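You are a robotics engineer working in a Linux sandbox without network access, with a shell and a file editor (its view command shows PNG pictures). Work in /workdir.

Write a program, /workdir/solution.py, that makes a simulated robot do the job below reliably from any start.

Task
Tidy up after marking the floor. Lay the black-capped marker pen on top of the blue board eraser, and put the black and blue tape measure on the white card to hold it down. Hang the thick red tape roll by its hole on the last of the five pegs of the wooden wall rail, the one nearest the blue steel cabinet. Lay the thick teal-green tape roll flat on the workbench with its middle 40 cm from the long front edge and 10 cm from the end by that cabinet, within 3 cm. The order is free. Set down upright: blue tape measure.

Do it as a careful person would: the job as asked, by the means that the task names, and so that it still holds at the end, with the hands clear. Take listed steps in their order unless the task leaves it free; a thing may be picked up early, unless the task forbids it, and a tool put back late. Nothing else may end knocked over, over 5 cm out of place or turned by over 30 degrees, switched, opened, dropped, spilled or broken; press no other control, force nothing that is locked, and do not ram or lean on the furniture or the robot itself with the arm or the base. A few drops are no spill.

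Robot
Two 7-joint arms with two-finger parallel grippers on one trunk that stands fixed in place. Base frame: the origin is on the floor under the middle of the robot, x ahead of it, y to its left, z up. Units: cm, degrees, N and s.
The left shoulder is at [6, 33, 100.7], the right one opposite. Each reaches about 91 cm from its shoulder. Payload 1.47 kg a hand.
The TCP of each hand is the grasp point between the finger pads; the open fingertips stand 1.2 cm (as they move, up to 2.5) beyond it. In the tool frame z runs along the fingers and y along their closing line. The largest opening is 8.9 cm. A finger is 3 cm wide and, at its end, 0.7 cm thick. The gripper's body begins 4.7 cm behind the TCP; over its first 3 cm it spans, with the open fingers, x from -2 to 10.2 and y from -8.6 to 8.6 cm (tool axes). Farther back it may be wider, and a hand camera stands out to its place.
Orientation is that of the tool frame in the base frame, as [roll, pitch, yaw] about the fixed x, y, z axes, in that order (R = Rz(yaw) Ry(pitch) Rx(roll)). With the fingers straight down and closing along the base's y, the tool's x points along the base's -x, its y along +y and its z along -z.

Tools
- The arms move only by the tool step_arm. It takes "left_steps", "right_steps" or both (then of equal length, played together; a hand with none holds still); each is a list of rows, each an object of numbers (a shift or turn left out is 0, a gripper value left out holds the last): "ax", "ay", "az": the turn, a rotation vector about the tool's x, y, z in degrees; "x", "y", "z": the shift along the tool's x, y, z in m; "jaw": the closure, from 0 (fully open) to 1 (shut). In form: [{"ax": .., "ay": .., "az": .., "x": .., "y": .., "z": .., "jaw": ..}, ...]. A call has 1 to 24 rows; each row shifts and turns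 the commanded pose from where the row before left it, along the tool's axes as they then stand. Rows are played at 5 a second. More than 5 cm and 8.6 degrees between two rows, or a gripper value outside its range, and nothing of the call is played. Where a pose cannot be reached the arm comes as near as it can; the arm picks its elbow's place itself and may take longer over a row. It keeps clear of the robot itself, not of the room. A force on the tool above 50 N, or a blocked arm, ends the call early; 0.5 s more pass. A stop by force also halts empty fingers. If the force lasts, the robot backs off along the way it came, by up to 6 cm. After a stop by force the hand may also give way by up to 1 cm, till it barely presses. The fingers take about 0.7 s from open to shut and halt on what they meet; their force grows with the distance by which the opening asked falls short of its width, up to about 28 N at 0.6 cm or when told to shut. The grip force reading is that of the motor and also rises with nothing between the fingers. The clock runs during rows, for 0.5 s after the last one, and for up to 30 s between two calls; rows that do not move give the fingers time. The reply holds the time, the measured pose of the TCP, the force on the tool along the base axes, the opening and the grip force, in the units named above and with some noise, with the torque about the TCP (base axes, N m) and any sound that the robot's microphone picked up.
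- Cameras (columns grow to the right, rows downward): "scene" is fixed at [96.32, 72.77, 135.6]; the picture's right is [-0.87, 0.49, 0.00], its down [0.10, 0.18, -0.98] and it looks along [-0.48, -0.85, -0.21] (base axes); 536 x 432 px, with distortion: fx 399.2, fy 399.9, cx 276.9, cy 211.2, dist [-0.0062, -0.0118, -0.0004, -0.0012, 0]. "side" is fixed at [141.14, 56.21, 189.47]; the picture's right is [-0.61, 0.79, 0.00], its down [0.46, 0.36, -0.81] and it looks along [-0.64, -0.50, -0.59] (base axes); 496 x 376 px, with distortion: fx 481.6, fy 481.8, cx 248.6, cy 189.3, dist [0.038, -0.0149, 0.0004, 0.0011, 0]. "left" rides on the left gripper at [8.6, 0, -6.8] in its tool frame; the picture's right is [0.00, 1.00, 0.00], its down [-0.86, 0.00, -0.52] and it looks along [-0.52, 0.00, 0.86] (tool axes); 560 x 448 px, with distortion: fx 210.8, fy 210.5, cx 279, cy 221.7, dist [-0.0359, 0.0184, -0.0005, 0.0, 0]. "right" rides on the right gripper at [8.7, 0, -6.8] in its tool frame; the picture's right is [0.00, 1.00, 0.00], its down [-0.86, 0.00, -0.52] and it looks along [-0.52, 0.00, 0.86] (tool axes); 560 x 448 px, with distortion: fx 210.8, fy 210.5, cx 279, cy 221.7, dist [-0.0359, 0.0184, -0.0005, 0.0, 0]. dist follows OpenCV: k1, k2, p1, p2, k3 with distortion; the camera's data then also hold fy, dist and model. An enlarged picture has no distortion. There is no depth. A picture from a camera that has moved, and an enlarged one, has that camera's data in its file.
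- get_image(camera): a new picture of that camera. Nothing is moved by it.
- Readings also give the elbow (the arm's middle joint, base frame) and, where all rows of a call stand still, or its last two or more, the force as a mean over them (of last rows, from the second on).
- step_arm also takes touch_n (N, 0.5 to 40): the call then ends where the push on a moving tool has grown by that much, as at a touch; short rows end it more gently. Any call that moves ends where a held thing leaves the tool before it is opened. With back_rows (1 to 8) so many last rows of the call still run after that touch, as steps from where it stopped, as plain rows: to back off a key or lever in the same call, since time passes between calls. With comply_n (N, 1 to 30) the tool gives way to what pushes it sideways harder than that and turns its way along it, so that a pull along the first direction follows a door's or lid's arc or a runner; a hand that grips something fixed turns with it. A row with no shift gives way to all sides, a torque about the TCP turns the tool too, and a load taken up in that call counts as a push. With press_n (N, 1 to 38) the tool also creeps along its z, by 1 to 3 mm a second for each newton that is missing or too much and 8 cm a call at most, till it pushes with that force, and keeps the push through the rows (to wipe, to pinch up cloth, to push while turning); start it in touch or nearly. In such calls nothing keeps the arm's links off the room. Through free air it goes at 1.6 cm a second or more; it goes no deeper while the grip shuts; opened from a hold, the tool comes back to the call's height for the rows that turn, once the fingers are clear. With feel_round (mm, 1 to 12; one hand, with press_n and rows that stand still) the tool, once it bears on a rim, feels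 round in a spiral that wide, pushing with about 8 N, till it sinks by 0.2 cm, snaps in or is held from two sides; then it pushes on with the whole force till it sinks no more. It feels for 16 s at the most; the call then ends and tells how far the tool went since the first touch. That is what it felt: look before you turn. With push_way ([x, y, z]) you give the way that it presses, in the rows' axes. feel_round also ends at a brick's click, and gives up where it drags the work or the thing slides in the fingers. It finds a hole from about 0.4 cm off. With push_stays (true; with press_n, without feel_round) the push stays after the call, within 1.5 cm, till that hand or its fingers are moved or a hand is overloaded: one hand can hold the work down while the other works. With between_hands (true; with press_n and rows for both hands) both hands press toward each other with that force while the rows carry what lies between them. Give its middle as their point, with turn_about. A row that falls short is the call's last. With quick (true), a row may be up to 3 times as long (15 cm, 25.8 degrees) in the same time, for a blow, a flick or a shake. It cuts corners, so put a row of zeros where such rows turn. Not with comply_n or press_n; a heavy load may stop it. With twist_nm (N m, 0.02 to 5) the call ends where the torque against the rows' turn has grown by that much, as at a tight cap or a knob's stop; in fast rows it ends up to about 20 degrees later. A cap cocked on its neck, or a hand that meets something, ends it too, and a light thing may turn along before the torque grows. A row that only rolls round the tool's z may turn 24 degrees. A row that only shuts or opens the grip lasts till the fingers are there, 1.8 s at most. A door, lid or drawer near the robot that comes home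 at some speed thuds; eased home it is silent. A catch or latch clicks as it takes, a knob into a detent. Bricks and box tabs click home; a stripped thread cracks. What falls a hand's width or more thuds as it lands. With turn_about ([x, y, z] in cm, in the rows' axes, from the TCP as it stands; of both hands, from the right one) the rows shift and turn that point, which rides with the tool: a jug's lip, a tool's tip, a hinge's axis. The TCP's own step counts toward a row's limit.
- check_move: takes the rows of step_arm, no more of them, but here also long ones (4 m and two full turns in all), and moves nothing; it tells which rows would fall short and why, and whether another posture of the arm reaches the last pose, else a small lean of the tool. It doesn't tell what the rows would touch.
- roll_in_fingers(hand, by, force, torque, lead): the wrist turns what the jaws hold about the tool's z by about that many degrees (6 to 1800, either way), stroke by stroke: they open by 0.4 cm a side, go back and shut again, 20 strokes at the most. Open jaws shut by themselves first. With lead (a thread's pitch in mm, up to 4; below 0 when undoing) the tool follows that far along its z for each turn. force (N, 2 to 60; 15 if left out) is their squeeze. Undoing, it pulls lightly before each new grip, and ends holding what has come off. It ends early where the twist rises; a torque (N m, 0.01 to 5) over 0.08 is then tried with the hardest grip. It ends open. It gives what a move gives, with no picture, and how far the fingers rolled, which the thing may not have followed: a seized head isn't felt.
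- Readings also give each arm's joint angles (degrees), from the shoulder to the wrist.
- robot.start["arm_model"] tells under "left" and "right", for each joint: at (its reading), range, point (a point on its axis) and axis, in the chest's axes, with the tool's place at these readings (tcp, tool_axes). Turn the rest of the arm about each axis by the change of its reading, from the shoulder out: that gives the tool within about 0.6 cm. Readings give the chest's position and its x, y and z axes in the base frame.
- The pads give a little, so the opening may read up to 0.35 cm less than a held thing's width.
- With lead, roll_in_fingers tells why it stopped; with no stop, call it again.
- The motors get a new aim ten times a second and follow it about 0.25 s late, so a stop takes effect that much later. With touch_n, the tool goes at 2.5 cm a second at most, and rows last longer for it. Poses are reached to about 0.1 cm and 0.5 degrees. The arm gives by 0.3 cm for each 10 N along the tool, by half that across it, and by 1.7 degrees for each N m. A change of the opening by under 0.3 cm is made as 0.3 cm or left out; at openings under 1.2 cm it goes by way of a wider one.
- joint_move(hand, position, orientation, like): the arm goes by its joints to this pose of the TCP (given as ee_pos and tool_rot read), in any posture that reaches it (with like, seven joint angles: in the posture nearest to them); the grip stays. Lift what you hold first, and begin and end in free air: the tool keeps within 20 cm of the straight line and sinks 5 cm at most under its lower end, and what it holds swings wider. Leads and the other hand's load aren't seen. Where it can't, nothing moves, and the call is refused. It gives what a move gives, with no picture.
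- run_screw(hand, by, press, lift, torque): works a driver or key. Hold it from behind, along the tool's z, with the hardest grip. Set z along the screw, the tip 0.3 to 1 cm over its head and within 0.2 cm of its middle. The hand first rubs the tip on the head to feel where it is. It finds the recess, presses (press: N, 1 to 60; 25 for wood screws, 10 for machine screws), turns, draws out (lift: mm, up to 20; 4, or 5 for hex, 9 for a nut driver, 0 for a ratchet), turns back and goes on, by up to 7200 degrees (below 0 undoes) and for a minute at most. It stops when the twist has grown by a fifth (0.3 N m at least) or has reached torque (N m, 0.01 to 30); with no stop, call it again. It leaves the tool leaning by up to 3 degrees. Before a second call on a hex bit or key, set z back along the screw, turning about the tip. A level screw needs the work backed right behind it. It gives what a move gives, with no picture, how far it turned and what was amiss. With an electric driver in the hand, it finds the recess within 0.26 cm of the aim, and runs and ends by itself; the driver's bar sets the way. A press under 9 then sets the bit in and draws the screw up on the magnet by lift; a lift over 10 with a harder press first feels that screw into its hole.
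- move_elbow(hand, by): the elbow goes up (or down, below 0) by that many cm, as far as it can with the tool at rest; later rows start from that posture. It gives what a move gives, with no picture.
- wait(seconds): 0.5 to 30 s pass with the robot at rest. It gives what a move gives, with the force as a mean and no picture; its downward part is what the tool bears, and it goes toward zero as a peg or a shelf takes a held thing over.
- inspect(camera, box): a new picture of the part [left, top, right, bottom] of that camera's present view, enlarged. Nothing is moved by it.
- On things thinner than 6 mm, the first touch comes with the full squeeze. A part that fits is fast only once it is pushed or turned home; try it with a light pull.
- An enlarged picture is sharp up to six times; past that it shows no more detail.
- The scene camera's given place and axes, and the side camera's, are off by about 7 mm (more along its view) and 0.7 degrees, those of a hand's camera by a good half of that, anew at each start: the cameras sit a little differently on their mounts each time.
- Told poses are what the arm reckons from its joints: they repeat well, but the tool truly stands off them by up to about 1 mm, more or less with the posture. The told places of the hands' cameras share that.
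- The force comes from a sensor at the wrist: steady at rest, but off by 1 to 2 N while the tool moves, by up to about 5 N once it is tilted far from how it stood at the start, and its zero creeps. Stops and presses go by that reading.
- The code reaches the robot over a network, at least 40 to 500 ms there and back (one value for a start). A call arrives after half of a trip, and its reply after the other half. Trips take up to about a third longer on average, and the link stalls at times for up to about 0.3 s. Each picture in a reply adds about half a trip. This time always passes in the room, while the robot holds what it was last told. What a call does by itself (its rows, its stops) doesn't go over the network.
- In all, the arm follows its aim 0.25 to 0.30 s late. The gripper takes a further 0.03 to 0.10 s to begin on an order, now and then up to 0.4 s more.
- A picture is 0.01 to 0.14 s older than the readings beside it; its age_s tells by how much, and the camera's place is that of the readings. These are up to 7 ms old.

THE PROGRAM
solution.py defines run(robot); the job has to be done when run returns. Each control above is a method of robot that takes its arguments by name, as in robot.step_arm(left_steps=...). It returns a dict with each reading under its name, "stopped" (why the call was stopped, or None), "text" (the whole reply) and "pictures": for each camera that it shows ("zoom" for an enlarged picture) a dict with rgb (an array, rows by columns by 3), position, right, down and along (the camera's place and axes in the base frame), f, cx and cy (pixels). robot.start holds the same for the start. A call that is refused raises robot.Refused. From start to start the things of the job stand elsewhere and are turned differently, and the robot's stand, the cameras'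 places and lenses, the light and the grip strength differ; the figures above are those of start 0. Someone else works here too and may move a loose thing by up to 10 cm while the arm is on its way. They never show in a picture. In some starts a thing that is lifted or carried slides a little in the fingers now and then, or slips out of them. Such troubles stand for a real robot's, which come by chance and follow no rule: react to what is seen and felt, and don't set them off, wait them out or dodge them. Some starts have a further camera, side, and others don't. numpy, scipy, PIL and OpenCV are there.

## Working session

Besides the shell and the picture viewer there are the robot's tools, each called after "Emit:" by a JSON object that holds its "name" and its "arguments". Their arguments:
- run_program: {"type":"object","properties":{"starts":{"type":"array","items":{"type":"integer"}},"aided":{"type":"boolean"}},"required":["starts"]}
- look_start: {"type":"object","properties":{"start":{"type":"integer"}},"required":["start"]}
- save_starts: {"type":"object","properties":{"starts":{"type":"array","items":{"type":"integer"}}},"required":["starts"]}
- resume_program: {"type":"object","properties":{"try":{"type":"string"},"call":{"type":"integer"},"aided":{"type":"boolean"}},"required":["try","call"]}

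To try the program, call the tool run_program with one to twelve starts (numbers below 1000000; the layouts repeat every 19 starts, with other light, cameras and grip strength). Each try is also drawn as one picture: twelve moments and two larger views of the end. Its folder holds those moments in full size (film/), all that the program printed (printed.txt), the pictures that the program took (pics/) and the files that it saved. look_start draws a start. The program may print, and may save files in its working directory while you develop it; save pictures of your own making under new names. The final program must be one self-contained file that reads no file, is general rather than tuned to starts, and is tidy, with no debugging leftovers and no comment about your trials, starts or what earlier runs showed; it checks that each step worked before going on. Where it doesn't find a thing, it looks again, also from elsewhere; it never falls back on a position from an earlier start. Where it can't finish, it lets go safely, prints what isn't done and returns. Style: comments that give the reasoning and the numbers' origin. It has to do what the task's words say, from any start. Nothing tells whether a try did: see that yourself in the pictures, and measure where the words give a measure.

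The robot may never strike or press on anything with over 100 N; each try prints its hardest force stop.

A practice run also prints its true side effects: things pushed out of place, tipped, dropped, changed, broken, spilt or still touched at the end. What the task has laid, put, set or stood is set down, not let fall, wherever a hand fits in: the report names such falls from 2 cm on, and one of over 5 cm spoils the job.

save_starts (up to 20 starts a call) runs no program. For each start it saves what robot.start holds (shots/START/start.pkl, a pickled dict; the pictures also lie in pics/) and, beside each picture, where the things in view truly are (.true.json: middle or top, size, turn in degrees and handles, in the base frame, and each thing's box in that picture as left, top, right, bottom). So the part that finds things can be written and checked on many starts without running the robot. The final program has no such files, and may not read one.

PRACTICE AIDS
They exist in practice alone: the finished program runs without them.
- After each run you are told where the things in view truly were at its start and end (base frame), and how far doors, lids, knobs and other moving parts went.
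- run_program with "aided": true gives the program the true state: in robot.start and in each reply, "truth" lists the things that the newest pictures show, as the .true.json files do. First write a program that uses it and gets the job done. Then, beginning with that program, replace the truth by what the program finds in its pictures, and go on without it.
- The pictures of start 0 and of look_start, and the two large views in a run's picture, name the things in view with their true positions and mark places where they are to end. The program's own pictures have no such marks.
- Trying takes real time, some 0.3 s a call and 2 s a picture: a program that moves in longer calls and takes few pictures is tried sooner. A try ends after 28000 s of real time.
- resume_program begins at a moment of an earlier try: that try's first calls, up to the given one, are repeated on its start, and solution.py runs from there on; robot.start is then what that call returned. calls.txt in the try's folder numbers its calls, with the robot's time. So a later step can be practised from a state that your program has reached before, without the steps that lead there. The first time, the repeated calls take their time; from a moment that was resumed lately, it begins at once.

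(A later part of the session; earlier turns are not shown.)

```bash
cd /workdir && ls && wc -l parts/* && cat parts/00_head.py parts/10_geometry.py parts/20_arm.py
```

```text
dev.py
k0.py
mont.py
parts
pics
runs
sheet.py
sheet2.py
shots
solution.py
start0
sub.py
summ.py
t1.py
t2.py
t3.py
t4.py
v
   24 parts/00_head.py
   73 parts/10_geometry.py
  104 parts/20_arm.py
  127 parts/30_things.py
  166 parts/40_motion.py
  132 parts/50_plan.py
   79 parts/k.py
   26 parts/x_base.py
   76 parts/x_job0.py
    9 parts/x_run.py
   12 parts/x_truth.py
  828 total
"""Tidy the workbench: marker on the eraser, tape measure on the card, red roll on the last peg,
teal roll on its spot.

Things are found by fitting their outlines to the hand cameras' pictures. Every move is planned in
a model of the arms and the room, and every step is checked by the grip, the wrist force and a
fresh look. Lengths are cm, angles degrees; poses are 4x4 matrices in the base frame.
"""
import itertools

import cv2
import numpy as np
from scipy import ndimage
from scipy.optimize import least_squares
from scipy.spatial import cKDTree
from scipy.spatial.transform import Rotation

HANDS = ("left", "right")
UP = np.array([0.0, 0.0, 1.0])


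class Trouble(Exception):
    """A step did not work; the job looks again and goes on from what it then sees."""


# ---------------------------------------------------------------------------------------------
# Geometry. The helpers take arrays, so that many poses are weighed at once.
# ---------------------------------------------------------------------------------------------

def turn(axis, degrees):
    """Rotation matrices about the coordinate axis 0, 1 or 2."""
    angle = np.radians(np.asarray(degrees, float))
    i, j = (axis + 1) % 3, (axis + 2) % 3
    R = np.zeros(angle.shape + (3, 3))
    R[..., axis, axis] = 1
    R[..., i, i] = R[..., j, j] = np.cos(angle)
    R[..., j, i], R[..., i, j] = np.sin(angle), -np.sin(angle)
    return R


def Rx(degrees):
    return turn(0, degrees)


def Ry(degrees):
    return turn(1, degrees)


def Rz(degrees):
    return turn(2, degrees)


def pose(position=(0, 0, 0), R=np.eye(3)):
    position = np.asarray(position, float)
    M = np.zeros(np.broadcast_shapes(position.shape[:-1], R.shape[:-2]) + (4, 4))
    M[..., :3, :3], M[..., :3, 3], M[..., 3, 3] = R, position, 1
    return M


def shifted(M, by):
    """The pose moved along the base axes."""
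    return pose(M[..., :3, 3] + by, M[..., :3, :3])


def apply(M, points):
    """Points (n, 3) given in the frame M, in the frame that M is given in."""
    return np.asarray(points, float) @ M[..., :3, :3].mT + M[..., None, :3, 3]


def unit(v):
    v = np.asarray(v, float)
    return v / np.maximum(np.linalg.norm(v, axis=-1, keepdims=True), 1e-9)


def heading(v):
    return np.degrees(np.arctan2(v[1], v[0]))


def angle_between(A, B):
    return np.degrees(Rotation.from_matrix(A[:3, :3].T @ B[:3, :3]).magnitude())


def between(A, B, shares):
    """Poses on the straight way from A to B."""
    shares = np.asarray(shares, float)[:, None]
    swing = Rotation.from_matrix(A[:3, :3].T @ B[:3, :3]).as_rotvec()
    return pose(A[:3, 3] + shares * (B[:3, 3] - A[:3, 3]),
                A[:3, :3] @ Rotation.from_rotvec(shares * swing).as_matrix())


def grid(*axes):
    return np.array(list(itertools.product(*axes)), float)


inv, norm = np.linalg.inv, np.linalg.norm
DOWN = Ry(180)  # fingers straight down, closing along y


# ---------------------------------------------------------------------------------------------
# The arms
# ---------------------------------------------------------------------------------------------

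class Arm:
    """Kinematics from robot.start["arm_model"]. Joints alternate about z and y when all are zero."""

    def __init__(self, name, start):
        model = start["arm_model"][name]
        back, points, axes = np.eye(4), [], []
        for at, point, axis in zip(model["at"], model["point"], model["axis"]):
            points.append(apply(back, [point])[0])
            axes.append(back[:3, :3] @ unit(axis))
            R = Rotation.from_rotvec(-np.radians(at) * unit(axis)).as_matrix()
            back = back @ pose(point - R @ point, R)
        self.name = name
        self.sign = np.sign([axis[1] + axis[2] for axis in axes])  # the left arm reads mirrored
        self.limits = np.sort(np.array(model["range"]) * self.sign[:, None], axis=1)
        self.shoulder = points[0] + start["chest position"]
        self.upper = (points[3] - points[0]) * [1, 0, 1]
        self.fore = (points[5] - points[3]) * [1, 0, 1]
        self.hand = (apply(back, [model["tcp"]])[0] - points[5]) * [1, 0, 1]
        self.tool = np.round(back[:3, :3] @ np.transpose(model["tool_axes"]))
        self.straight = heading(self.upper[[2, 0]]) - heading(self.fore[[2, 0]])  # elbow, stretched

    def links(self, q):
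        """Poses of the upper arm, the forearm, the wrist and the tool."""
        q = np.asarray(q, float)
        R3 = Rz(q[..., 0]) @ Ry(q[..., 1]) @ Rz(q[..., 2])
        R4 = R3 @ Ry(q[..., 3])
        R6 = R4 @ Rz(q[..., 4]) @ Ry(q[..., 5])
        elbow = self.shoulder + R3 @ self.upper
        wrist = elbow + R4 @ self.fore
        return (pose(self.shoulder, R3), pose(elbow, R4), pose(wrist, R6),
                pose(wrist + R6 @ self.hand, R6 @ Rz(q[..., 6]) @ self.tool))

    def tool_at(self, q):
        return self.links(q)[3]

    def balls(self, q):
        """The arm as a chain of balls, shoulder to flange: centres (..., 12, 3) and radii."""
        upper, fore, wrist, _ = self.links(q)
        along = np.array([0.3, 0.55, 0.8])[:, None]
        centres = [apply(upper, np.vstack([[0, 0, 0], along * UP * self.upper[2], self.upper])),
                   apply(fore, along * UP * self.fore[2] + [self.fore[0], 0, 0]),
                   apply(wrist, [[0, 0, 0]] + [[self.hand[0], 0, z] for z in (0, 7, 14)])]
        return np.concatenate(centres, -2), np.array([8, 7, 7, 7, 8, 6, 6, 6, 6.5, 5.5, 5, 5])

    def solve(self, M, q7):
        """Both postures (..., 2, 7) that reach the pose with the last joint at q7; nan if none.

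        The last joint fixes the wrist's place, its distance fixes the elbow, and the elbow swings
        about the shoulder-wrist line until the forearm is square to the wrist's bending axis."""
        R6 = M[..., :3, :3] @ self.tool.T @ Rz(-q7)
        wrist = M[..., :3, 3] - R6 @ self.hand - self.shoulder
        a, b, d = norm(self.upper), norm(self.fore), norm(wrist, axis=-1)
        found = []
        with np.errstate(invalid="ignore", divide="ignore"):
            q4 = self.straight + np.degrees(np.arccos((d * d - a * a - b * b) / (2 * a * b)))
            lean = heading(np.moveaxis(self.upper + Ry(q4) @ self.fore, -1, 0)[[2, 0]])
            line, bend = unit(wrist), R6[..., 1]
            dot = (line * bend).sum(-1)
            across = unit(bend - dot[..., None] * line)
            cos = (-dot / np.tan(np.radians(q4 - lean)) / np.sqrt(1 - dot * dot))[..., None]
            for side in (1, -1):
                out = cos * across + side * np.sqrt(1 - cos * cos) * np.cross(line, across)
                R3 = np.stack([out, np.cross(line, out), line], -1) @ Ry(-lean)
                W = (R3 @ Ry(q4)).mT @ R6
                q = np.degrees(np.stack([
                    np.arctan2(R3[..., 1, 2], R3[..., 0, 2]), np.arccos(R3[..., 2, 2].clip(-1, 1)),
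                    np.arctan2(R3[..., 2, 1], -R3[..., 2, 0]), np.radians(q4),
                    np.arctan2(-W[..., 0, 1], W[..., 1, 1]), np.arctan2(-W[..., 2, 0], W[..., 2, 2]),
                    np.radians(q7) + 0 * q4], -1))
                # The shoulder reaches each attitude in two ways; take the one that faces the work.
                twisted = np.abs(q[..., 2]) > 120
                q[twisted] = q[twisted] * [1, -1, 1, 1, 1, 1, 1] + [180, 0, 180, 0, 0, 0, 0]
                q[..., 3] -= 90  # the elbow's range is not centred on zero
                found.append((q + 180) % 360 - 180 + [0, 0, 0, 90, 0, 0, 0])
        return np.stack(found, -2)

    def strain(self, q):
        """Cost of postures: 0 for an easy one, inf near a joint's end or at full stretch, where
        the robot's own solver would swing the elbow about or fall short."""
        room = np.minimum(q - self.limits[:, 0], self.limits[:, 1] - q).min(-1)
        bent = q[..., 3] - self.straight
        cost = (np.maximum(0, 25 - room) / 12) ** 2 + (np.maximum(0, 42 - bent) / 14) ** 2 \
            + (q[..., 2] / 70) ** 2 + (q[..., 4] / 70) ** 2 + (np.maximum(0, bent - 110) / 20) ** 2
        elbow_sinks = np.abs(q[..., 1]) > 76
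        return np.where((room > 7) & (bent > 14) & ~elbow_sinks, cost, np.inf)

    def posture(self, M):
        """The easiest posture for each pose, and its cost."""
        # The arm lies in one plane, and reaches farthest, with the wrist's offset on the
        # shoulder's side of the tool's axis; postures round that one are tried too.
        axes = M[..., :3, :3] @ self.tool.T
        toward = (axes.mT @ (self.shoulder - M[..., :3, 3])[..., None])[..., 0]
        plain = -heading(np.moveaxis(toward, -1, 0))
        q7 = plain[..., None] + [0, -2, 2, -5, 5, -9, 9, -14, 14, -22, 22, -34, 34, -50, 50]
        q = self.solve(M[..., None, :, :], q7).reshape(M.shape[:-2] + (-1, 7))
        cost = self.strain(q)
        best = cost.argmin(-1)[..., None]
        return np.take_along_axis(q, best[..., None], -2)[..., 0, :], cost.min(-1)
```

```bash
cd /workdir && cat parts/30_things.py parts/40_motion.py
```

```text
# ---------------------------------------------------------------------------------------------
# The things, the gripper and the room
# ---------------------------------------------------------------------------------------------

# Length, width and height of each thing as it normally lies or stands; its own axes run the same.
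SIZE = {"red roll": (11.6, 11.6, 5.0), "teal roll": (11.0, 11.0, 5.0), "tape measure": (7.2, 3.2, 6.7),
        "marker": (13.5, 1.8, 1.8), "eraser": (12.2, 5.2, 3.0), "card": (12.7, 7.6, 0.2)}
HALF = {name: np.array(size) / 2 for name, size in SIZE.items()}
ROLLS = ("red roll", "teal roll")
BEARER = {"marker": "eraser", "tape measure": "card"}
HOLE = 3.8  # radius of a roll's 3 inch core
TEAL_SPOT = (40.0, 10.0)  # from the front edge and from the end, as the task gives them
WIDEST = 8.9
FINGER = 1.5  # half a finger's width


def ring(radius, heights, count=24):
    angle = np.linspace(0, 2 * np.pi, count, endpoint=False)
    return np.array([[radius * np.cos(a), radius * np.sin(a), z] for z in heights for a in angle])


def hull_points(name):
    """Points on a thing's outside, for keeping it clear of others."""
    half = HALF[name]
    if name in ROLLS:
        return ring(half[0], (-half[2], half[2]), 16)
    return grid(np.linspace(-1, 1, 5), (-1, 1), (-1, 1)) * half


def gap_to_thing(name, M, points):
    """About how far the points are outside the thing; negative inside."""
    local, half = (points - M[:3, 3]) @ M[:3, :3], HALF[name]
    if name in ROLLS:
        radial = norm(local[..., :2], axis=-1)
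        return np.maximum(np.maximum(radial - half[0], HOLE - radial), np.abs(local[..., 2]) - half[2])
    return (np.abs(local) - half).max(-1)


def half_height(name, M):
    """From a thing's middle down to its lowest point."""
    up, half = np.abs(M[..., 2, :3]), HALF[name]
    if name in ROLLS:
        return half[0] * norm(up[..., :2], axis=-1) + half[2] * up[..., 2]
    if name == "marker":
        return half[0] * up[..., 0] + half[2]
    return up @ half


def fingertip(opening):
    """The fingers swing on an arc: 1.2 cm beyond the TCP when open, 2.5 when nearly shut."""
    return np.interp(opening, (2.5, 4.5, 7.0, WIDEST), (2.5, 2.4, 1.9, 1.2))


def finger_points(opening):
    """Corners of both pads; they are 4.3 long and thicken from 0.7 to 1.5 just behind the tip."""
    outline = ((0, 0), (0.7, 0), (1.5, 0.9), (1.5, 2.6), (0, 2.6), (1.5, 4.3), (0, 4.3))
    return np.array([[x, side * (opening / 2 + out), fingertip(opening) - back]
                     for x in (-FINGER, 0, FINGER) for side in (-1, 1) for out, back in outline])


def body_points(opening):
    """The finger links, the palm from 4.7 behind the TCP on, and the camera on its +x side."""
    links = [[x, side * min(opening / 2 + out, 8.6), fingertip(opening) - back]
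             for x in (-1.3, 1.3) for side in (-1, 1) for out, back in ((2.1, 5), (3.7, 5.8), (5.2, 6.5))]
    return np.vstack([links, grid((-2, 0, 2), (-4, -2, 0, 2, 4), (-4.7,)),
                      grid((5, 7.6, 10.2), (-2.6, 0, 2.6), (-4.7,)), grid((11.2,), (-2.6, 2.6), (-7, -11)),
                      grid((-4, 4), (-5.5, 0, 5.5), (-8, -11))])


def gripper_points(opening):
    return np.vstack([finger_points(opening), body_points(opening)])


GRIPPER_BALLS = np.array([[0, 0, -8.0], [7.5, 0, -7.5], [0, 0, -1.0]]), np.array([6.5, 4.0, 4.0])
# The robot's camera mast with its head, behind and between the shoulders.
MAST_BALLS = (np.array([[-11, 0, z] for z in range(90, 150, 6)] + [[-11, 0, 152], [-2, 0, 152]], float),
              np.array([4.0] * 10 + [9, 8]))

# Parts of the room that the arms stay out of, as lowest and highest corner in the bench's frame:
# x from the front edge to the wall, y from the cabinet's end along the bench, z up from its top.
FAR = 500
KEEP_OUT = {
    "wall": ((71, -FAR, -FAR), (FAR, FAR, FAR)),
    "rail and pegs": ((57, -FAR, 28), (FAR, FAR, 47)),
    "bottle and first-aid box": ((54, -FAR, -FAR), (FAR, -10, FAR)),
    "tall things along the wall": ((56, 50, -FAR), (FAR, FAR, FAR)),
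    "small things on the cabinet": ((15, -FAR, -FAR), (FAR, -10, 9)),
}
CLUTTER_HEIGHT = 8.0  # taken for whatever else lies on the bench


class Room:
    """What is known of the bench and of what lies on it."""

    def __init__(self):
        self.bench = None  # pose of the top's corner between the front edge and the cabinet's end
        self.things = {}
        self.clutter = np.zeros((0, 2))  # other things' places, in the bench's frame
        self.peg = None  # pose of the peg's bend: x toward the wall, z up

    @property
    def top(self):
        return self.bench[2, 3]

    def local(self, points):
        return (points - self.bench[:3, 3]) @ self.bench[:3, :3]

    def on_bench(self, x, y, z=0.0):
        return apply(self.bench, [[x, y, z]])[0]

    def gap(self, points, skip=()):
        """Free room round each point, the bench's top aside."""
        local = self.local(points)
        gap = np.full(points.shape[:-1], float(FAR))
        for name, (low, high) in KEEP_OUT.items():
            if name not in skip:
                gap = np.minimum(gap, np.maximum(low - local, local - high).max(-1))
        for name, M in self.things.items():
            if name not in skip and name != "card":
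                gap = np.minimum(gap, gap_to_thing(name, M, points))
        low = local[..., 2] < CLUTTER_HEIGHT + 3
        if len(self.clutter) and low.any():
            aside = cKDTree(self.clutter).query(local[low][:, :2])[0] - 1
            gap[low] = np.minimum(gap[low], np.maximum(aside, local[low][:, 2] - CLUTTER_HEIGHT))
        return gap


# ---------------------------------------------------------------------------------------------
# Moving
# ---------------------------------------------------------------------------------------------

class Body:
    """The robot: readings, checked moves, and what each hand holds."""

    def __init__(self, robot, room):
        self.robot, self.room, self.reading = robot, room, robot.start
        self.arms = {hand: Arm(hand, robot.start) for hand in HANDS}
        self.held = {}  # hand -> (name, pose in the tool's frame, opening when it was gripped)

    def tool(self, hand):
        R = Rotation.from_euler("xyz", self.reading[hand + "_tool_rot"], degrees=True).as_matrix()
        return pose(self.reading[hand + "_ee_pos"], R)

    def joints(self, hand):
        return np.array(self.reading[hand + "_joint angles"]) * self.arms[hand].sign

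    def opening(self, hand):
        return self.reading[hand + "_opening"]

    def balls(self, hand, q):
        arm = self.arms[hand]
        centres, radii = arm.balls(q)
        return (np.concatenate([centres, apply(arm.tool_at(q), GRIPPER_BALLS[0])], -2),
                np.concatenate([radii, GRIPPER_BALLS[1]]))

    def arm_gap(self, hand, q, others=True, skip=()):
        """Free room round the arm's links in each posture: to the room and to the robot itself."""
        def apart(a, ra, b, rb):
            return (norm(a[..., :, None, :] - b[..., None, :, :], axis=-1) - ra[:, None] - rb).min((-1, -2))

        centres, radii = self.balls(hand, q)
        links, link_radii = centres[..., 1:12, :], radii[1:12]
        gap = np.minimum(self.room.gap(links, skip), links[..., 2] - self.room.top)
        gap = np.minimum((gap - link_radii).min(-1), apart(centres, radii, *MAST_BALLS))
        column = self.arms[hand].shoulder - np.outer([0, 8, 16], UP)
        gap = np.minimum(gap, apart(centres[..., 8:, :], radii[8:], column, np.array([8, 6.5, 6.5])))
        gap = np.minimum(gap, apart(centres[..., 10:, :], radii[10:], centres[..., 1:4, :], radii[1:4]))
        if others:
            other = HANDS[hand == "left"]
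            gap = np.minimum(gap, apart(centres, radii, *self.balls(other, self.joints(other))) - 3)
        return gap

    def hand_gap(self, hand, M):
        """Free room round the gripper, and round what it holds, in each pose."""
        points = gripper_points(self.opening(hand))
        if hand in self.held:
            name, in_hand, _ = self.held[hand]
            points = np.vstack([points, apply(in_hand, hull_points(name))])
        points = apply(M, points)
        return np.minimum(self.room.gap(points), points[..., 2] - self.room.top).min(-1)

    def note(self, hand, reply):
        """Keep the readings, and notice a thing that has left the fingers."""
        self.reading = reply
        if hand in self.held and self.opening(hand) < self.held[hand][2] - 0.8:
            raise Trouble(f"the {self.held.pop(hand)[0]} slipped out of the fingers")
        return reply["stopped"]

    def glide(self, hand, goal, row=4.0, touch=None):
        """Go straight to the pose, in rows of that length. With touch, stop at that force and
        tell whether it came; without, anything that ends the move early is a trouble."""
        start = self.tool(hand)
        count = int(max(norm(goal[:3, 3] - start[:3, 3]) / row, angle_between(start, goal) / 7)) + 1
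        way = between(start, goal, np.linspace(0, 1, count + 1))
        steps = inv(way[:-1]) @ way[1:]
        turns = Rotation.from_matrix(steps[:, :3, :3]).as_rotvec(degrees=True)
        rows = [dict(zip(("x", "y", "z", "ax", "ay", "az"), map(float, (*step[:3, 3] / 100, *swing))))
                for step, swing in zip(steps, turns)]
        guard = {} if touch is None else {"touch_n": touch}
        for first in range(0, count, 24):
            stopped = self.note(hand, self.robot.step_arm(**{hand + "_steps": rows[first:first + 24]}, **guard))
            if stopped and touch is not None:
                return True
            if stopped:
                raise Trouble(f"the {hand} arm was stopped: {stopped}")
        if norm(self.tool(hand)[:3, 3] - goal[:3, 3]) > 1.0 or angle_between(self.tool(hand), goal) > 4:
            raise Trouble(f"the {hand} arm fell short of its pose")
        return False

    def set_opening(self, hand, opening):
        row = {"jaw": float(np.clip(1 - opening / WIDEST, 0, 1))}
        self.reading = self.robot.step_arm(**{hand + "_steps": [row]})

    def swing_is_free(self, hand, a, b):
        """Whether the straight way in joint space is clear. It may begin or end tighter than the
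        usual margin, but must not get tighter than its ends on the way."""
        q = np.linspace(a, b, int(np.abs(b - a).max() / 2) + 3)
        for gap, margin in ((self.arm_gap(hand, q), 1.0), (self.hand_gap(hand, self.arms[hand].tool_at(q)), 2.0)):
            if gap.min() < min(margin, gap[0] - 0.2, gap[-1] - 0.2):
                return False
        return True

    def route(self, hand, goal):
        """Postures that lead to the goal: directly, or by way of higher, drawn-in ones."""
        arm, start = self.arms[hand], self.joints(hand)

        def detours(q):
            M = arm.tool_at(q)
            inward = unit((arm.shoulder - M[:3, 3]) * [1, 1, 0])
            vias, costs = arm.posture(shifted(M, grid((5, 11, 18), (0, 7, 15)) @ [UP, inward]))
            return list(vias[np.isfinite(costs)])

        firsts, lasts = detours(start), detours(goal)
        tucked = [np.array([q[0], -10, 0, 85, 0, 105, q[6]]) for q in (start, goal)]
        ways = [[]] + [[via] for via in firsts + lasts + tucked] \
            + [list(pair) for pair in itertools.product(firsts + tucked[:1], lasts + tucked[1:])]

        def length(way):
            tcp = arm.tool_at(np.array([start, *way, goal]))[:, :3, 3]
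            return norm(np.diff(tcp, axis=0), axis=1).sum() + 5 * len(way) \
                + 0.1 * np.abs(np.diff([start, *way, goal], axis=0)).max(1).sum()

        known = {}

        def free(a, b):
            key = a.tobytes() + b.tobytes()
            if key not in known:
                known[key] = self.swing_is_free(hand, a, b)
            return known[key]

        for way in sorted(ways, key=length):
            if all(free(a, b) for a, b in itertools.pairwise([start, *way, goal])):
                return way + [goal]
        raise Trouble(f"no free way for the {hand} arm")

    def swing(self, hand, goal):
        """One joint move; it is halved where the tool would stray too far for joint_move."""
        arm, start = self.arms[hand], self.joints(hand)
        tcp = arm.tool_at(np.linspace(start, goal, 15))[:, :3, 3]
        strays = norm(tcp - np.linspace(tcp[0], tcp[-1], 15), axis=1).max() > 14
        sinks = tcp[:, 2].min() < min(tcp[0, 2], tcp[-1, 2]) - 3
        if strays or sinks:
            self.swing(hand, (start + goal) / 2)
            self.swing(hand, goal)
            return
        M = arm.tool_at(goal)
        try:
            reply = self.robot.joint_move(
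                hand=hand, position=M[:3, 3].tolist(), like=(goal * arm.sign).tolist(),
                orientation=Rotation.from_matrix(M[:3, :3]).as_euler("xyz", degrees=True).tolist())
        except self.robot.Refused as refusal:
            raise Trouble(f"the {hand} arm's move was refused: {refusal}") from None
        if self.note(hand, reply):
            raise Trouble(f"the {hand} arm was stopped: {reply['stopped']}")

    def travel(self, hand, goal):
        """Go through free air to a posture, with the other arm out of the way."""
        self.park(HANDS[hand == "left"])
        for q in self.route(hand, goal):
            self.swing(hand, q)

    def park(self, hand):
        """Draw the arm in, high up, and turn it away from the other one."""
        outward, now = (1 if hand == "left" else -1), self.joints(hand)
        choices = np.array([[outward * away, -35, 0, 105, 0, 110, now[6]] for away in (50, 35, 20, 0)])
        gaps = np.minimum(self.arm_gap(hand, choices, others=False),
                          self.hand_gap(hand, self.arms[hand].tool_at(choices)))
        goal = choices[np.minimum(gaps, 3).argmax()]
        if norm(self.arms[hand].tool_at(goal)[:3, 3] - self.tool(hand)[:3, 3]) > 3:
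            for q in self.route(hand, goal):
                self.swing(hand, q)
```

```bash
cd /workdir && cat parts/50_plan.py parts/x_job0.py parts/x_truth.py parts/x_run.py dev.py sub.py t2.py
```

```text
# ---------------------------------------------------------------------------------------------
# Choosing grips and goals
# ---------------------------------------------------------------------------------------------

class Grips:
    """Ways to hold a thing: tool poses in the thing's frame, with the width between the pads, the
    opening to come in with, and a cost for being less sure than the best one."""

    def __init__(self, name):
        half, rows = HALF[name], []
        if name in ROLLS:
            # A roll is wider than the jaws, so its wall is pinched. The flat inner pad bears on
            # the round core with its two edges.
            inner = np.sqrt(HOLE ** 2 - FINGER ** 2)
            wall = pose([0, (inner + half[0]) / 2, half[2] - 0.8], DOWN)
            for around, flip, tilt in grid(range(0, 360, 15), (0, 180), (0, -12, 12, -24, 24)):
                rows.append((pose(R=Rz(around)) @ wall @ pose(R=Rz(flip) @ Ry(tilt)),
                             half[0] - inner, 4.8, (tilt / 14) ** 2))
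        elif name == "marker":
            # The tips end just above the bench, so that they reach well below the barrel's middle.
            for flip, tilt, opening, along in grid((0, 180), (0, -10, 10, -20, 20), (5.0, 3.4), (0, -2.5, 2.5)):
                lowest = fingertip(2) * np.cos(np.radians(tilt)) + FINGER * abs(np.sin(np.radians(tilt)))
                rows.append((pose([along, 0, lowest + 0.25 - half[2]], DOWN @ Rz(flip) @ Ry(tilt)),
                             1.8, opening, (tilt / 8) ** 2 + abs(along) + 1.5 * (opening < 5)))
        else:
            # Across its faces by choice; end to end where those cannot be reached.
            for around, tilt in grid((0, 90, 180, 270), (0, -15, 15, -25, 25, -35, 35, -45, 45, -55, 55)):
                endwise = around % 180 > 0
                rows.append((pose(R=DOWN @ Rz(around) @ Ry(tilt)) @ pose([0, 0, -0.8]),
                             6.8 if endwise else 3.1, WIDEST if endwise else 6.5, (tilt / 35) ** 2 + 3 * endwise))
        self.tool, self.width, self.opening, self.cost = map(np.array, zip(*rows))


GRIPS = {name: Grips(name) for name in ("red roll", "teal roll", "tape measure", "marker")}
HOVER = 8.0  # over a grip or a goal: the hand camera's axis crosses the tool's about there
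SPINS = np.arange(0.0, 360, 15)


def hover_over(arm, M, height=HOVER):
    """Above the pose, and a little nearer the shoulder where the arm is nearly stretched."""
    out = (M[..., :3, 3] - arm.shoulder) * [1, 1, 0]
    inward = np.interp(norm(out, axis=-1, keepdims=True), (62, 68), (0, 0.3)) * height
    return shifted(M, height * UP - inward * unit(out))


class Planner:
    def __init__(self, body):
        self.body, self.room = body, body.room

    def reach_cost(self, hand, *ways, skip=()):
        """Cost of passing straight through these poses (each an array of choices) in one posture."""
        arm = self.body.arms[hand]
        q, cost = arm.posture(np.stack(ways))
        cost = cost.max(0)
        live = np.isfinite(cost)
        q = q[:, live]
        flips = np.abs(q - q[0]).max((0, 2)) > 90
        tight = self.body.arm_gap(hand, q, others=False, skip=skip).min(0) < 0
        cost[live] += np.where(flips | tight, np.inf, 0)
        return cost

    def squeeze_cost(self, M, opening, skip):
        """Cost of the gripper's nearness to the bench and other things, at a grip and on the way up."""
        body = apply(M, body_points(opening))
        points = np.concatenate([apply(M, finger_points(opening)), body], -2)
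        gap = np.minimum.reduce([self.room.gap(points + rise * UP, skip).min(-1) for rise in (0, 2.5)])
        gap = np.minimum(gap, body[..., 2].min(-1) - self.room.top)
        scrapes = points[..., 2].min(-1) < self.room.top + 0.15
        return np.where((gap > 0.3) & ~scrapes, np.maximum(0, 2.2 - gap) ** 2, np.inf)

    def low_cost(self, hand, M, opening, skip):
        cost = self.squeeze_cost(M, opening, skip)
        live = np.isfinite(cost)
        if live.any():
            cost[live] += self.reach_cost(hand, M[live], hover_over(self.body.arms[hand], M[live]))
        return cost

    def goals(self, name, spot=None):
        """Poses that the thing may end in, and what each costs."""
        room, rest = self.room, HALF[name][2] * UP
        if spot is not None:
            return pose(spot + rest, Rz(SPINS)), 0 * SPINS
        if name == "marker":  # along the eraser, so that all of it is borne
            return room.things["eraser"] @ pose(rest + HALF["eraser"][2] * UP, Rz([0, 180])), np.zeros(2)
        if name == "tape measure":
            return (room.things["card"] @ pose(rest + HALF["card"][2] * UP, Rz(SPINS)),
                    0.4 * np.sin(np.radians(SPINS)) ** 2)
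        if name == "teal roll":
            return pose(room.on_bench(*TEAL_SPOT) + rest, Rz(SPINS)), 0 * SPINS
        # On the peg, with the upper face to the room, wholly behind the bend. It may be held a
        # little askew, since the peg is near the end of the arm's reach.
        spin, yaw, pitch = grid(SPINS, (0, -8, 8, -16, 16, -24, 24), (0, -8)).T
        R = Rz(yaw) @ Ry(pitch) @ Ry(-90) @ Rz(spin)
        return room.peg @ pose([HALF[name][2] + 1.0, 0, 0], R), (yaw / 12) ** 2 + (pitch / 6) ** 2

    def hanging_way(self, goal, grip):
        """Tool poses before the peg, round it, and with the roll resting on it."""
        toward_grip = unit(goal[..., :3, :2] @ grip[:2, 3])
        # The inner finger narrows the hole on its side, and the peg's tip stands up.
        inside = shifted(goal @ grip, 0.8 * toward_grip + 0.6 * UP)
        return (shifted(inside, -10.5 * self.room.peg[:3, 0]), inside,
                shifted(goal @ grip, -(HOLE - 0.4) * UP))

    def goal_costs(self, hand, name, grip, opening, spot=None):
        goals, cost = self.goals(name, spot)
        if name == "red roll" and spot is None:
            way = self.hanging_way(goals, grip)
            # A finger in the top of the hole would lie between the roll and the peg.
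            high = unit(goals[:, :3, :2] @ grip[:2, 3])[:, 2]
            return goals, cost + np.where(high > 0.1, np.inf, self.reach_cost(hand, *way, skip=("rail and pegs",)))
        return goals, cost + self.low_cost(hand, goals @ grip, opening, (name, BEARER.get(name)))

    def choose(self, name, hands=HANDS, spot=None):
        """The cheapest (cost, hand, grip's index) that can both take the thing and put it down."""
        grips, at, best = GRIPS[name], self.room.things[name], (np.inf, None, None)
        for hand in hands:
            cost = grips.cost.copy()
            for opening in np.unique(grips.opening):
                same = grips.opening == opening
                cost[same] += self.low_cost(hand, at @ grips.tool[same], opening, (name,))
            to_put = {}
            for i in np.argsort(cost):
                if cost[i] >= best[0]:
                    break
                # Grips that differ only by a turn about a roll's axis have the same goals.
                kind = i % 10 if name in ROLLS else i
                if kind not in to_put:
                    to_put[kind] = self.goal_costs(hand, name, grips.tool[i], grips.width[i] + 2, spot)[1].min()
                best = min(best, (cost[i] + to_put[kind], hand, i), key=lambda choice: choice[0])
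        return best


import builtins
def print(*a):
    with open('log.txt','a') as f: builtins.print(*a,file=f)
class Job:
    def __init__(s, robot):
        s.room=Room(); s.body=Body(robot,s.room); s.plan=Planner(s.body); s.robot=robot
        t=robot.start['truth']; s.room.things=truth_things(t); s.room.bench,s.room.peg=truth_bench(t)
        s.raw={}
    def see(s,tag,name=None,hand=None):
        r=s.body.reading
        new=truth_things(r['truth'])
        for n,M in new.items():
            old=s.room.things.get(n)
            if old is not None and n!=name and norm(old[:3,3]-M[:3,3])>0.3: print('   !! MOVED',n,old[:3,3],'->',M[:3,3],'at',tag)
            if not any(n==h[0] for h in s.body.held.values()): s.room.things[n]=M
        if name:
            t=[t for t in r['truth'] if list(truth_things([t]))==[name]]
            if t:
                loc=inv(s.body.tool(hand))@new[name]
                print(f"  {r['time_s']:.0f}s {tag:8s} tcp {s.body.tool(hand)[:3,3].round(1)} obj {t[0]['centre']} yaw {t[0]['yaw']} tilt {t[0]['tilt']} in-hand {loc[:3,3].round(1)} op {s.body.opening(hand)} F {r[hand+'_ft_force']} q {s.body.joints(hand).round()}", (r['stopped'] or '')[:120].replace('the force on the tool changed by as much as was asked; the commanded pose now lies on the row','TOUCH')[:90], [l for l in r['text'].split('\n') if 'ound' in l or 'hear' in l] or '')
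    def move(s,name):
        b,room=s.body,s.room; G=GRIPS[name]
        for k in range(4):
            cost,hand,i=s.plan.choose(name)
            if hand is None: raise Trouble('no plan')
            arm=b.arms[hand]; at=room.things[name].copy()
            M=at@G.tool[i]; H=hover_over(arm,M)
            print(name,hand,round(cost,1),'grip',i)
            b.travel(hand,arm.posture(H)[0]); b.set_opening(hand,G.opening[i]); s.see('hover',name,hand)
            if norm(room.things[name][:3,3]-at[:3,3])<0.5: break
            print('   !! MOVED own',at[:3,3],room.things[name][:3,3])
        t=b.glide(hand,M,touch=8); s.see('down',name,hand)
        if t: 
            b.glide(hand,H); raise Trouble('touched')
        b.set_opening(hand,0); s.see('shut',name,hand)
        if abs(b.opening(hand)-G.width[i])>0.6:
            b.set_opening(hand,G.opening[i]); b.glide(hand,H); raise Trouble('bad grip')
        b.held[hand]=(name,inv(G.tool[i]),b.opening(hand)); room.things.pop(name)
        b.glide(hand,H,row=2); s.see('lifted',name,hand)
        for k in range(3):
            goals,costs=s.plan.goal_costs(hand,name,G.tool[i],G.width[i]+2)
            if name=='red roll':
                way=s.plan.hanging_way(goals,G.tool[i]); firsts=way[0]
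            else: firsts=hover_over(arm,goals@G.tool[i])
            qs=arm.posture(firsts)[0]
            j=np.nanargmin(costs+np.abs(qs-b.joints(hand)).max(1)/200)
            before=room.things[BEARER.get(name,'card')].copy()
            if name=='red roll':
                pre=shifted(firsts[j],-9*room.peg[:3,0]); b.travel(hand,arm.posture(pre)[0]); s.see('pre',name,hand); b.glide(hand,firsts[j])
            else: b.travel(hand,qs[j])
            s.see('over',name,hand)
            if norm(before-room.things[BEARER.get(name,'card')])<0.3: break
        if name=='red roll':
            t=b.glide(hand,way[1][j],touch=5); s.see('in',name,hand)
            b.glide(hand,shifted(way[2][j],1.5*UP),touch=4); s.see('mid',name,hand)
            t=b.glide(hand,shifted(way[2][j],-1.5*UP),row=0.15,touch=3); s.see('rest',name,hand)
            b.held.pop(hand); b.set_opening(hand,G.width[i]+2); s.see('open',name,hand)
            b.glide(hand,b.tool(hand)@pose([0,0,-6]),row=1.5); s.see('back',name,hand)
            b.glide(hand,shifted(b.tool(hand),-9*room.peg[:3,0])); s.see('away',name,hand)
        else:
            M=goals[j]@G.tool[i]
            b.glide(hand,shifted(M,2*UP),touch=4); s.see('near',name,hand)
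            t=b.glide(hand,shifted(M,-1*UP),row=0.15,touch=3); s.see('rest',name,hand)
            b.held.pop(hand); b.set_opening(hand,min(G.width[i]+2,WIDEST)); s.see('open',name,hand)
            b.glide(hand,hover_over(arm,b.tool(hand)),row=2); s.see('away',name,hand)
def run(robot):
    np.set_printoptions(precision=1,suppress=True,linewidth=170)
    job=Job(robot)
    for name in ('red roll','tape measure','teal roll','marker'):
        for k in range(3):
            try: job.move(name); break
            except Trouble as e:
                print('   !! TROUBLE',e); b=job.body
                for h in HANDS: job.see('trouble',name,h)
                b.reading=robot.wait(seconds=2); job.see('later',name,h); [robot.get_image(camera=c) for c in ('scene','left','right')]
                if b.held or job.room.things[name][2,3]<80: return
def truth_things(truth):
    out={}
    for t in truth:
        n={'marker pen':'marker','board eraser':'eraser','tape measure':'tape measure','index card':'card'}.get(t['name'])
        if t['name']=='floor tape roll': n='red roll' if max(t['size'])>11.3 else 'teal roll'
        if n: out[n]=pose(t['centre'],Rz(t['yaw']+(90 if n=='eraser' else 0)))
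    return out
def truth_bench(truth):
    t=[t for t in truth if t['name']=='fifth tape peg'][0]
    R=Rz(t['yaw']+90); c=np.array(t['top'])-R@[66.5,20,0]; c[2]=90
    B=pose(c,R)
    return B,B@pose([61.7,20,40.2])
def run(robot):
    room=Room(); room.bench=pose([31.84,-3.52,90],Rz(-45)); b=Body(robot,room); h='left'; A=b.arms[h]
    b.set_opening(h,WIDEST)
    c=np.array([76.9,-0.4,91.8])
    for d in (22,):
        R=Rz(np.arange(0,360,10))@DOWN@Ry(31.1)
        M=pose(c+d*UP-R@[8.6,0,-6.8],R); q,cost=A.posture(M)
        b.travel(h,q[cost.argmin()]); robot.get_image(camera=h); r=robot.inspect(camera=h,box=[279-60,222-48,279+60,222+48])
    print([t for t in r['truth'] if 'meas' in t['name'] or 'card' in t['name']])
import pickle,json,glob,time
import numpy as np
for f in sorted(glob.glob('/workdir/parts/[0-9]*.py')): exec(compile(open(f).read(),f,'exec'))
exec(open('/workdir/parts/x_truth.py').read())
np.set_printoptions(precision=1,suppress=True,linewidth=170)
def load(s):
    d=pickle.load(open(f'/workdir/shots/{s}/start.pkl','rb'))
    d['truth']=[t for f in glob.glob(f'/workdir/shots/{s}/pics/*.true.json') for t in json.load(open(f))['things']]
    return d
class Fake:
    def __init__(s,d): s.start=d
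def sub(f,a,b,n=1):
    f='/workdir/parts/'+f
    s=open(f).read(); assert s.count(a)==n,(f,a,s.count(a)); open(f,'w').write(s.replace(a,b))
exec(open('dev.py').read())
for s in range(19):
    d=load(s); room=Room(); room.things=truth_things(d['truth']); room.bench,room.peg=truth_bench(d['truth'])
    b=Body(Fake(d),room); P=Planner(b); o=[]; t=time.time()
    for n in ('red roll','tape measure','teal roll','marker'):
        c,h,i=P.choose(n)
        if h is None: o.append(f'{n}: NONE'); room.things.pop(n); continue
        G=GRIPS[n]; g,cs=P.goal_costs(h,n,G.tool[i],G.width[i]+2); j=cs.argmin()
        tilt=np.degrees(np.arccos(-G.tool[i][2,2]))
        o.append(f'{n[:4]} {h[0]} c={c:.1f} tilt={tilt:.0f} w={G.width[i]:.1f}'+(f' sk={P.goals(n)[1][j]:.1f}' if n=='red roll' else ''))
        room.things[n]=g[j]
    print(s,' | '.join(o),round(time.time()-t,1))
```

Emit:
{"name": "resume_program", "arguments": {"try": "006_start8", "call": 28, "aided": true}}

```text
start 8: the program ran to its end; ended at 73 s after 4 calls; force stops 0; side effects: tape measure tipped; picture: runs/008_start8/film.png
truly, at the start (base frame, cm): marker pen middle [44.8, 5.4, 90.9], turned -134.0 degrees; board eraser middle [51.0, -19.4, 91.5], turned 47.0 degrees; tape measure middle [57.1, -14.3, 93.3], turned 127.0 degrees; index card middle [80.0, 2.8, 90.1], turned -114.0 degrees; floor tape roll middle [67.5, -23.4, 92.5], turned -124.0 degrees; fifth tape peg top [93.0, -36.4, 130.6], turned -135.0 degrees; floor tape roll middle [60.5, 3.1, 92.5], turned 97.0 degrees; workbench top top [146.7, 40.7, 90.0], turned 135.0 degrees
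truly, at the end (base frame, cm): marker pen middle [44.8, 5.4, 90.9], turned -134.0 degrees; board eraser middle [51.0, -19.4, 91.5], turned 47.0 degrees; tape measure middle [76.9, -0.4, 91.8], turned 172.0 degrees; index card middle [81.3, 4.0, 90.4], turned -109.0 degrees; floor tape roll middle [92.1, -35.4, 127.0], turned -107.0 degrees; fifth tape peg top [93.0, -36.4, 130.6], turned -135.0 degrees; floor tape roll middle [60.5, 3.1, 92.5], turned 97.0 degrees; scrubbing brush middle [97.8, 4.5, 94.2], turned -140.0 degrees; top drawer middle [72.6, 2.1, 76.2], slid to 0.0 (shut 0.0, open 45.5); sponge middle [108.2, 0.7, 91.6]; rubber stamp middle [48.1, -41.0, 93.8], turned -135.0 degrees; second drawer middle [72.6, 2.1, 62.2], slid to 0.0 (shut 0.0, open 45.5); lid middle [55.2, -73.5, 108.3], turned 135.0 degrees; first aid cabinet door middle [43.6, -77.6, 148.0], turned to 0.0 degrees (shut 0.0, open 105.0)
truly, parts that move: top drawer slides from 0 (shut) to 455 (open) mm: 0 at the start, 0 to 0 on the way, 0 at the end; second drawer slides from 0 (shut) to 455 (open) mm: 0 at the start, 0 to 0 on the way, 0 at the end; first aid cabinet door turns from 0 (shut) to 105 (open) degrees: 0 at the start, 0 to 0 on the way, 0 at the end
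[{'name': 'tape measure', 'centre': [76.9, -0.4, 91.8], 'size': [7.2, 3.2, 6.7], 'yaw': 172.0, 'tilt': 87, 'foot_top_z': [90.0, 93.6]}, {'name': 'index card', 'centre': [81.3, 4.0, 90.4], 'size': [12.7, 7.6, 0.2], 'yaw': -109.0, 'tilt': 3, 'foot_top_z': [89.9, 90.8]}]
```

```bash
cd /workdir && ls runs && cat shots/0/pics/*left*.true.json | head -c 3500
```

```text
002_start2
003_start0
004_start0
005_start0
006_start1
006_start10
006_start15
006_start17
006_start18
006_start2
006_start3
006_start4
006_start5
006_start6
006_start8
006_start9
008_start8
{"time_s": 0.0, "things": [{"name": "marker pen", "centre": [38.2, 1.7, 90.9], "size": [13.5, 2.0, 1.8], "yaw": 46.0, "tilt": 0, "foot_top_z": [90.0, 91.8], "box": [76, 152, 152, 206]}, {"name": "board eraser", "centre": [46.4, -5.2, 91.5], "size": [5.2, 12.2, 3.0], "yaw": 135.0, "tilt": 0, "foot_top_z": [90.0, 93.0], "box": [59, 191, 134, 246]}, {"name": "tape measure", "centre": [56.1, -22.0, 93.3], "size": [7.2, 3.2, 6.7], "yaw": 176.0, "tilt": 1, "foot_top_z": [90.0, 96.7], "box": [10, 239, 64, 277]}, {"name": "index card", "centre": [69.0, 4.9, 90.1], "size": [12.7, 7.6, 0.2], "yaw": -106.0, "tilt": 0, "foot_top_z": [90.0, 90.2], "box": [151, 275, 201, 303]}, {"name": "floor tape roll", "centre": [72.6, -16.8, 92.5], "size": [11.6, 11.6, 5.0], "yaw": -172.0, "tilt": 0, "foot_top_z": [90.0, 95.0], "box": [64, 283, 126, 326]}, {"name": "fifth tape peg", "top": [89.4, -32.9, 130.6], "size": [0.8, 11.0], "yaw": -135.0}, {"name": "floor tape roll", "centre": [49.3, 11.4, 92.5], "size": [11.0, 11.0, 5.0], "yaw": 128.0, "tilt": 0, "foot_top_z": [90.0, 95.0], "box": [145, 205, 207, 261]}, {"name": "workbench top", "top": [143.2, 44.2, 90.0], "size": [49.4, 221.0], "yaw": 135.0}]}
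```

```bash
cd /workdir && ls runs/008_start8/pics && cat mont.py
```

```text
044_left.json
044_left.png
045_zoom.json
045_zoom.png
import sys,cv2,numpy as np
out=sys.argv[1]; n=int(sys.argv[2]); fs=sys.argv[3:]
ims=[]
for f in fs:
    a=cv2.imread(f); s=min(560/a.shape[1],448/a.shape[0]); a=cv2.resize(a,None,fx=s,fy=s,interpolation=cv2.INTER_AREA) if s!=1 else a
    im=np.zeros((448,560,3),np.uint8); im[:a.shape[0],:a.shape[1]]=a[:448,:560]
    cv2.putText(im,f.split('/')[-1][:-4],(5,18),0,0.6,(0,255,255),2); ims.append(im)
while len(ims)%n: ims.append(ims[0]*0)
cv2.imwrite(out,np.vstack([np.hstack(ims[i:i+n]) for i in range(0,len(ims),n)]))
```

```bash
cd /workdir && python mont.py v/a.png 2 runs/008_start8/pics/044_left.png runs/008_start8/pics/045_zoom.png; cat runs/008_start8/pics/044_left.json; cat runs/008_start8/pics/045_zoom.json
```

```text
{"position": [76.91, -0.3, 113.71], "right": [-0.4991, -0.8665, -0.0012], "down": [-0.8665, 0.4991, 0.0011], "along": [-0.0003, 0.0016, -1.0], "f": 210.8, "cx": 279.0, "cy": 221.7, "fy": 210.5, "dist": [-0.0359, 0.0184, -0.0005, 0.0, 0], "model": "radial", "age_s": 0.072}{"position": [76.92, -0.29, 113.71], "right": [-0.4991, -0.8665, -0.0011], "down": [-0.8665, 0.4991, 0.001], "along": [-0.0003, 0.0015, -1.0], "f": 972.4, "cx": 279.9, "cy": 221.3, "age_s": 0.08}
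```

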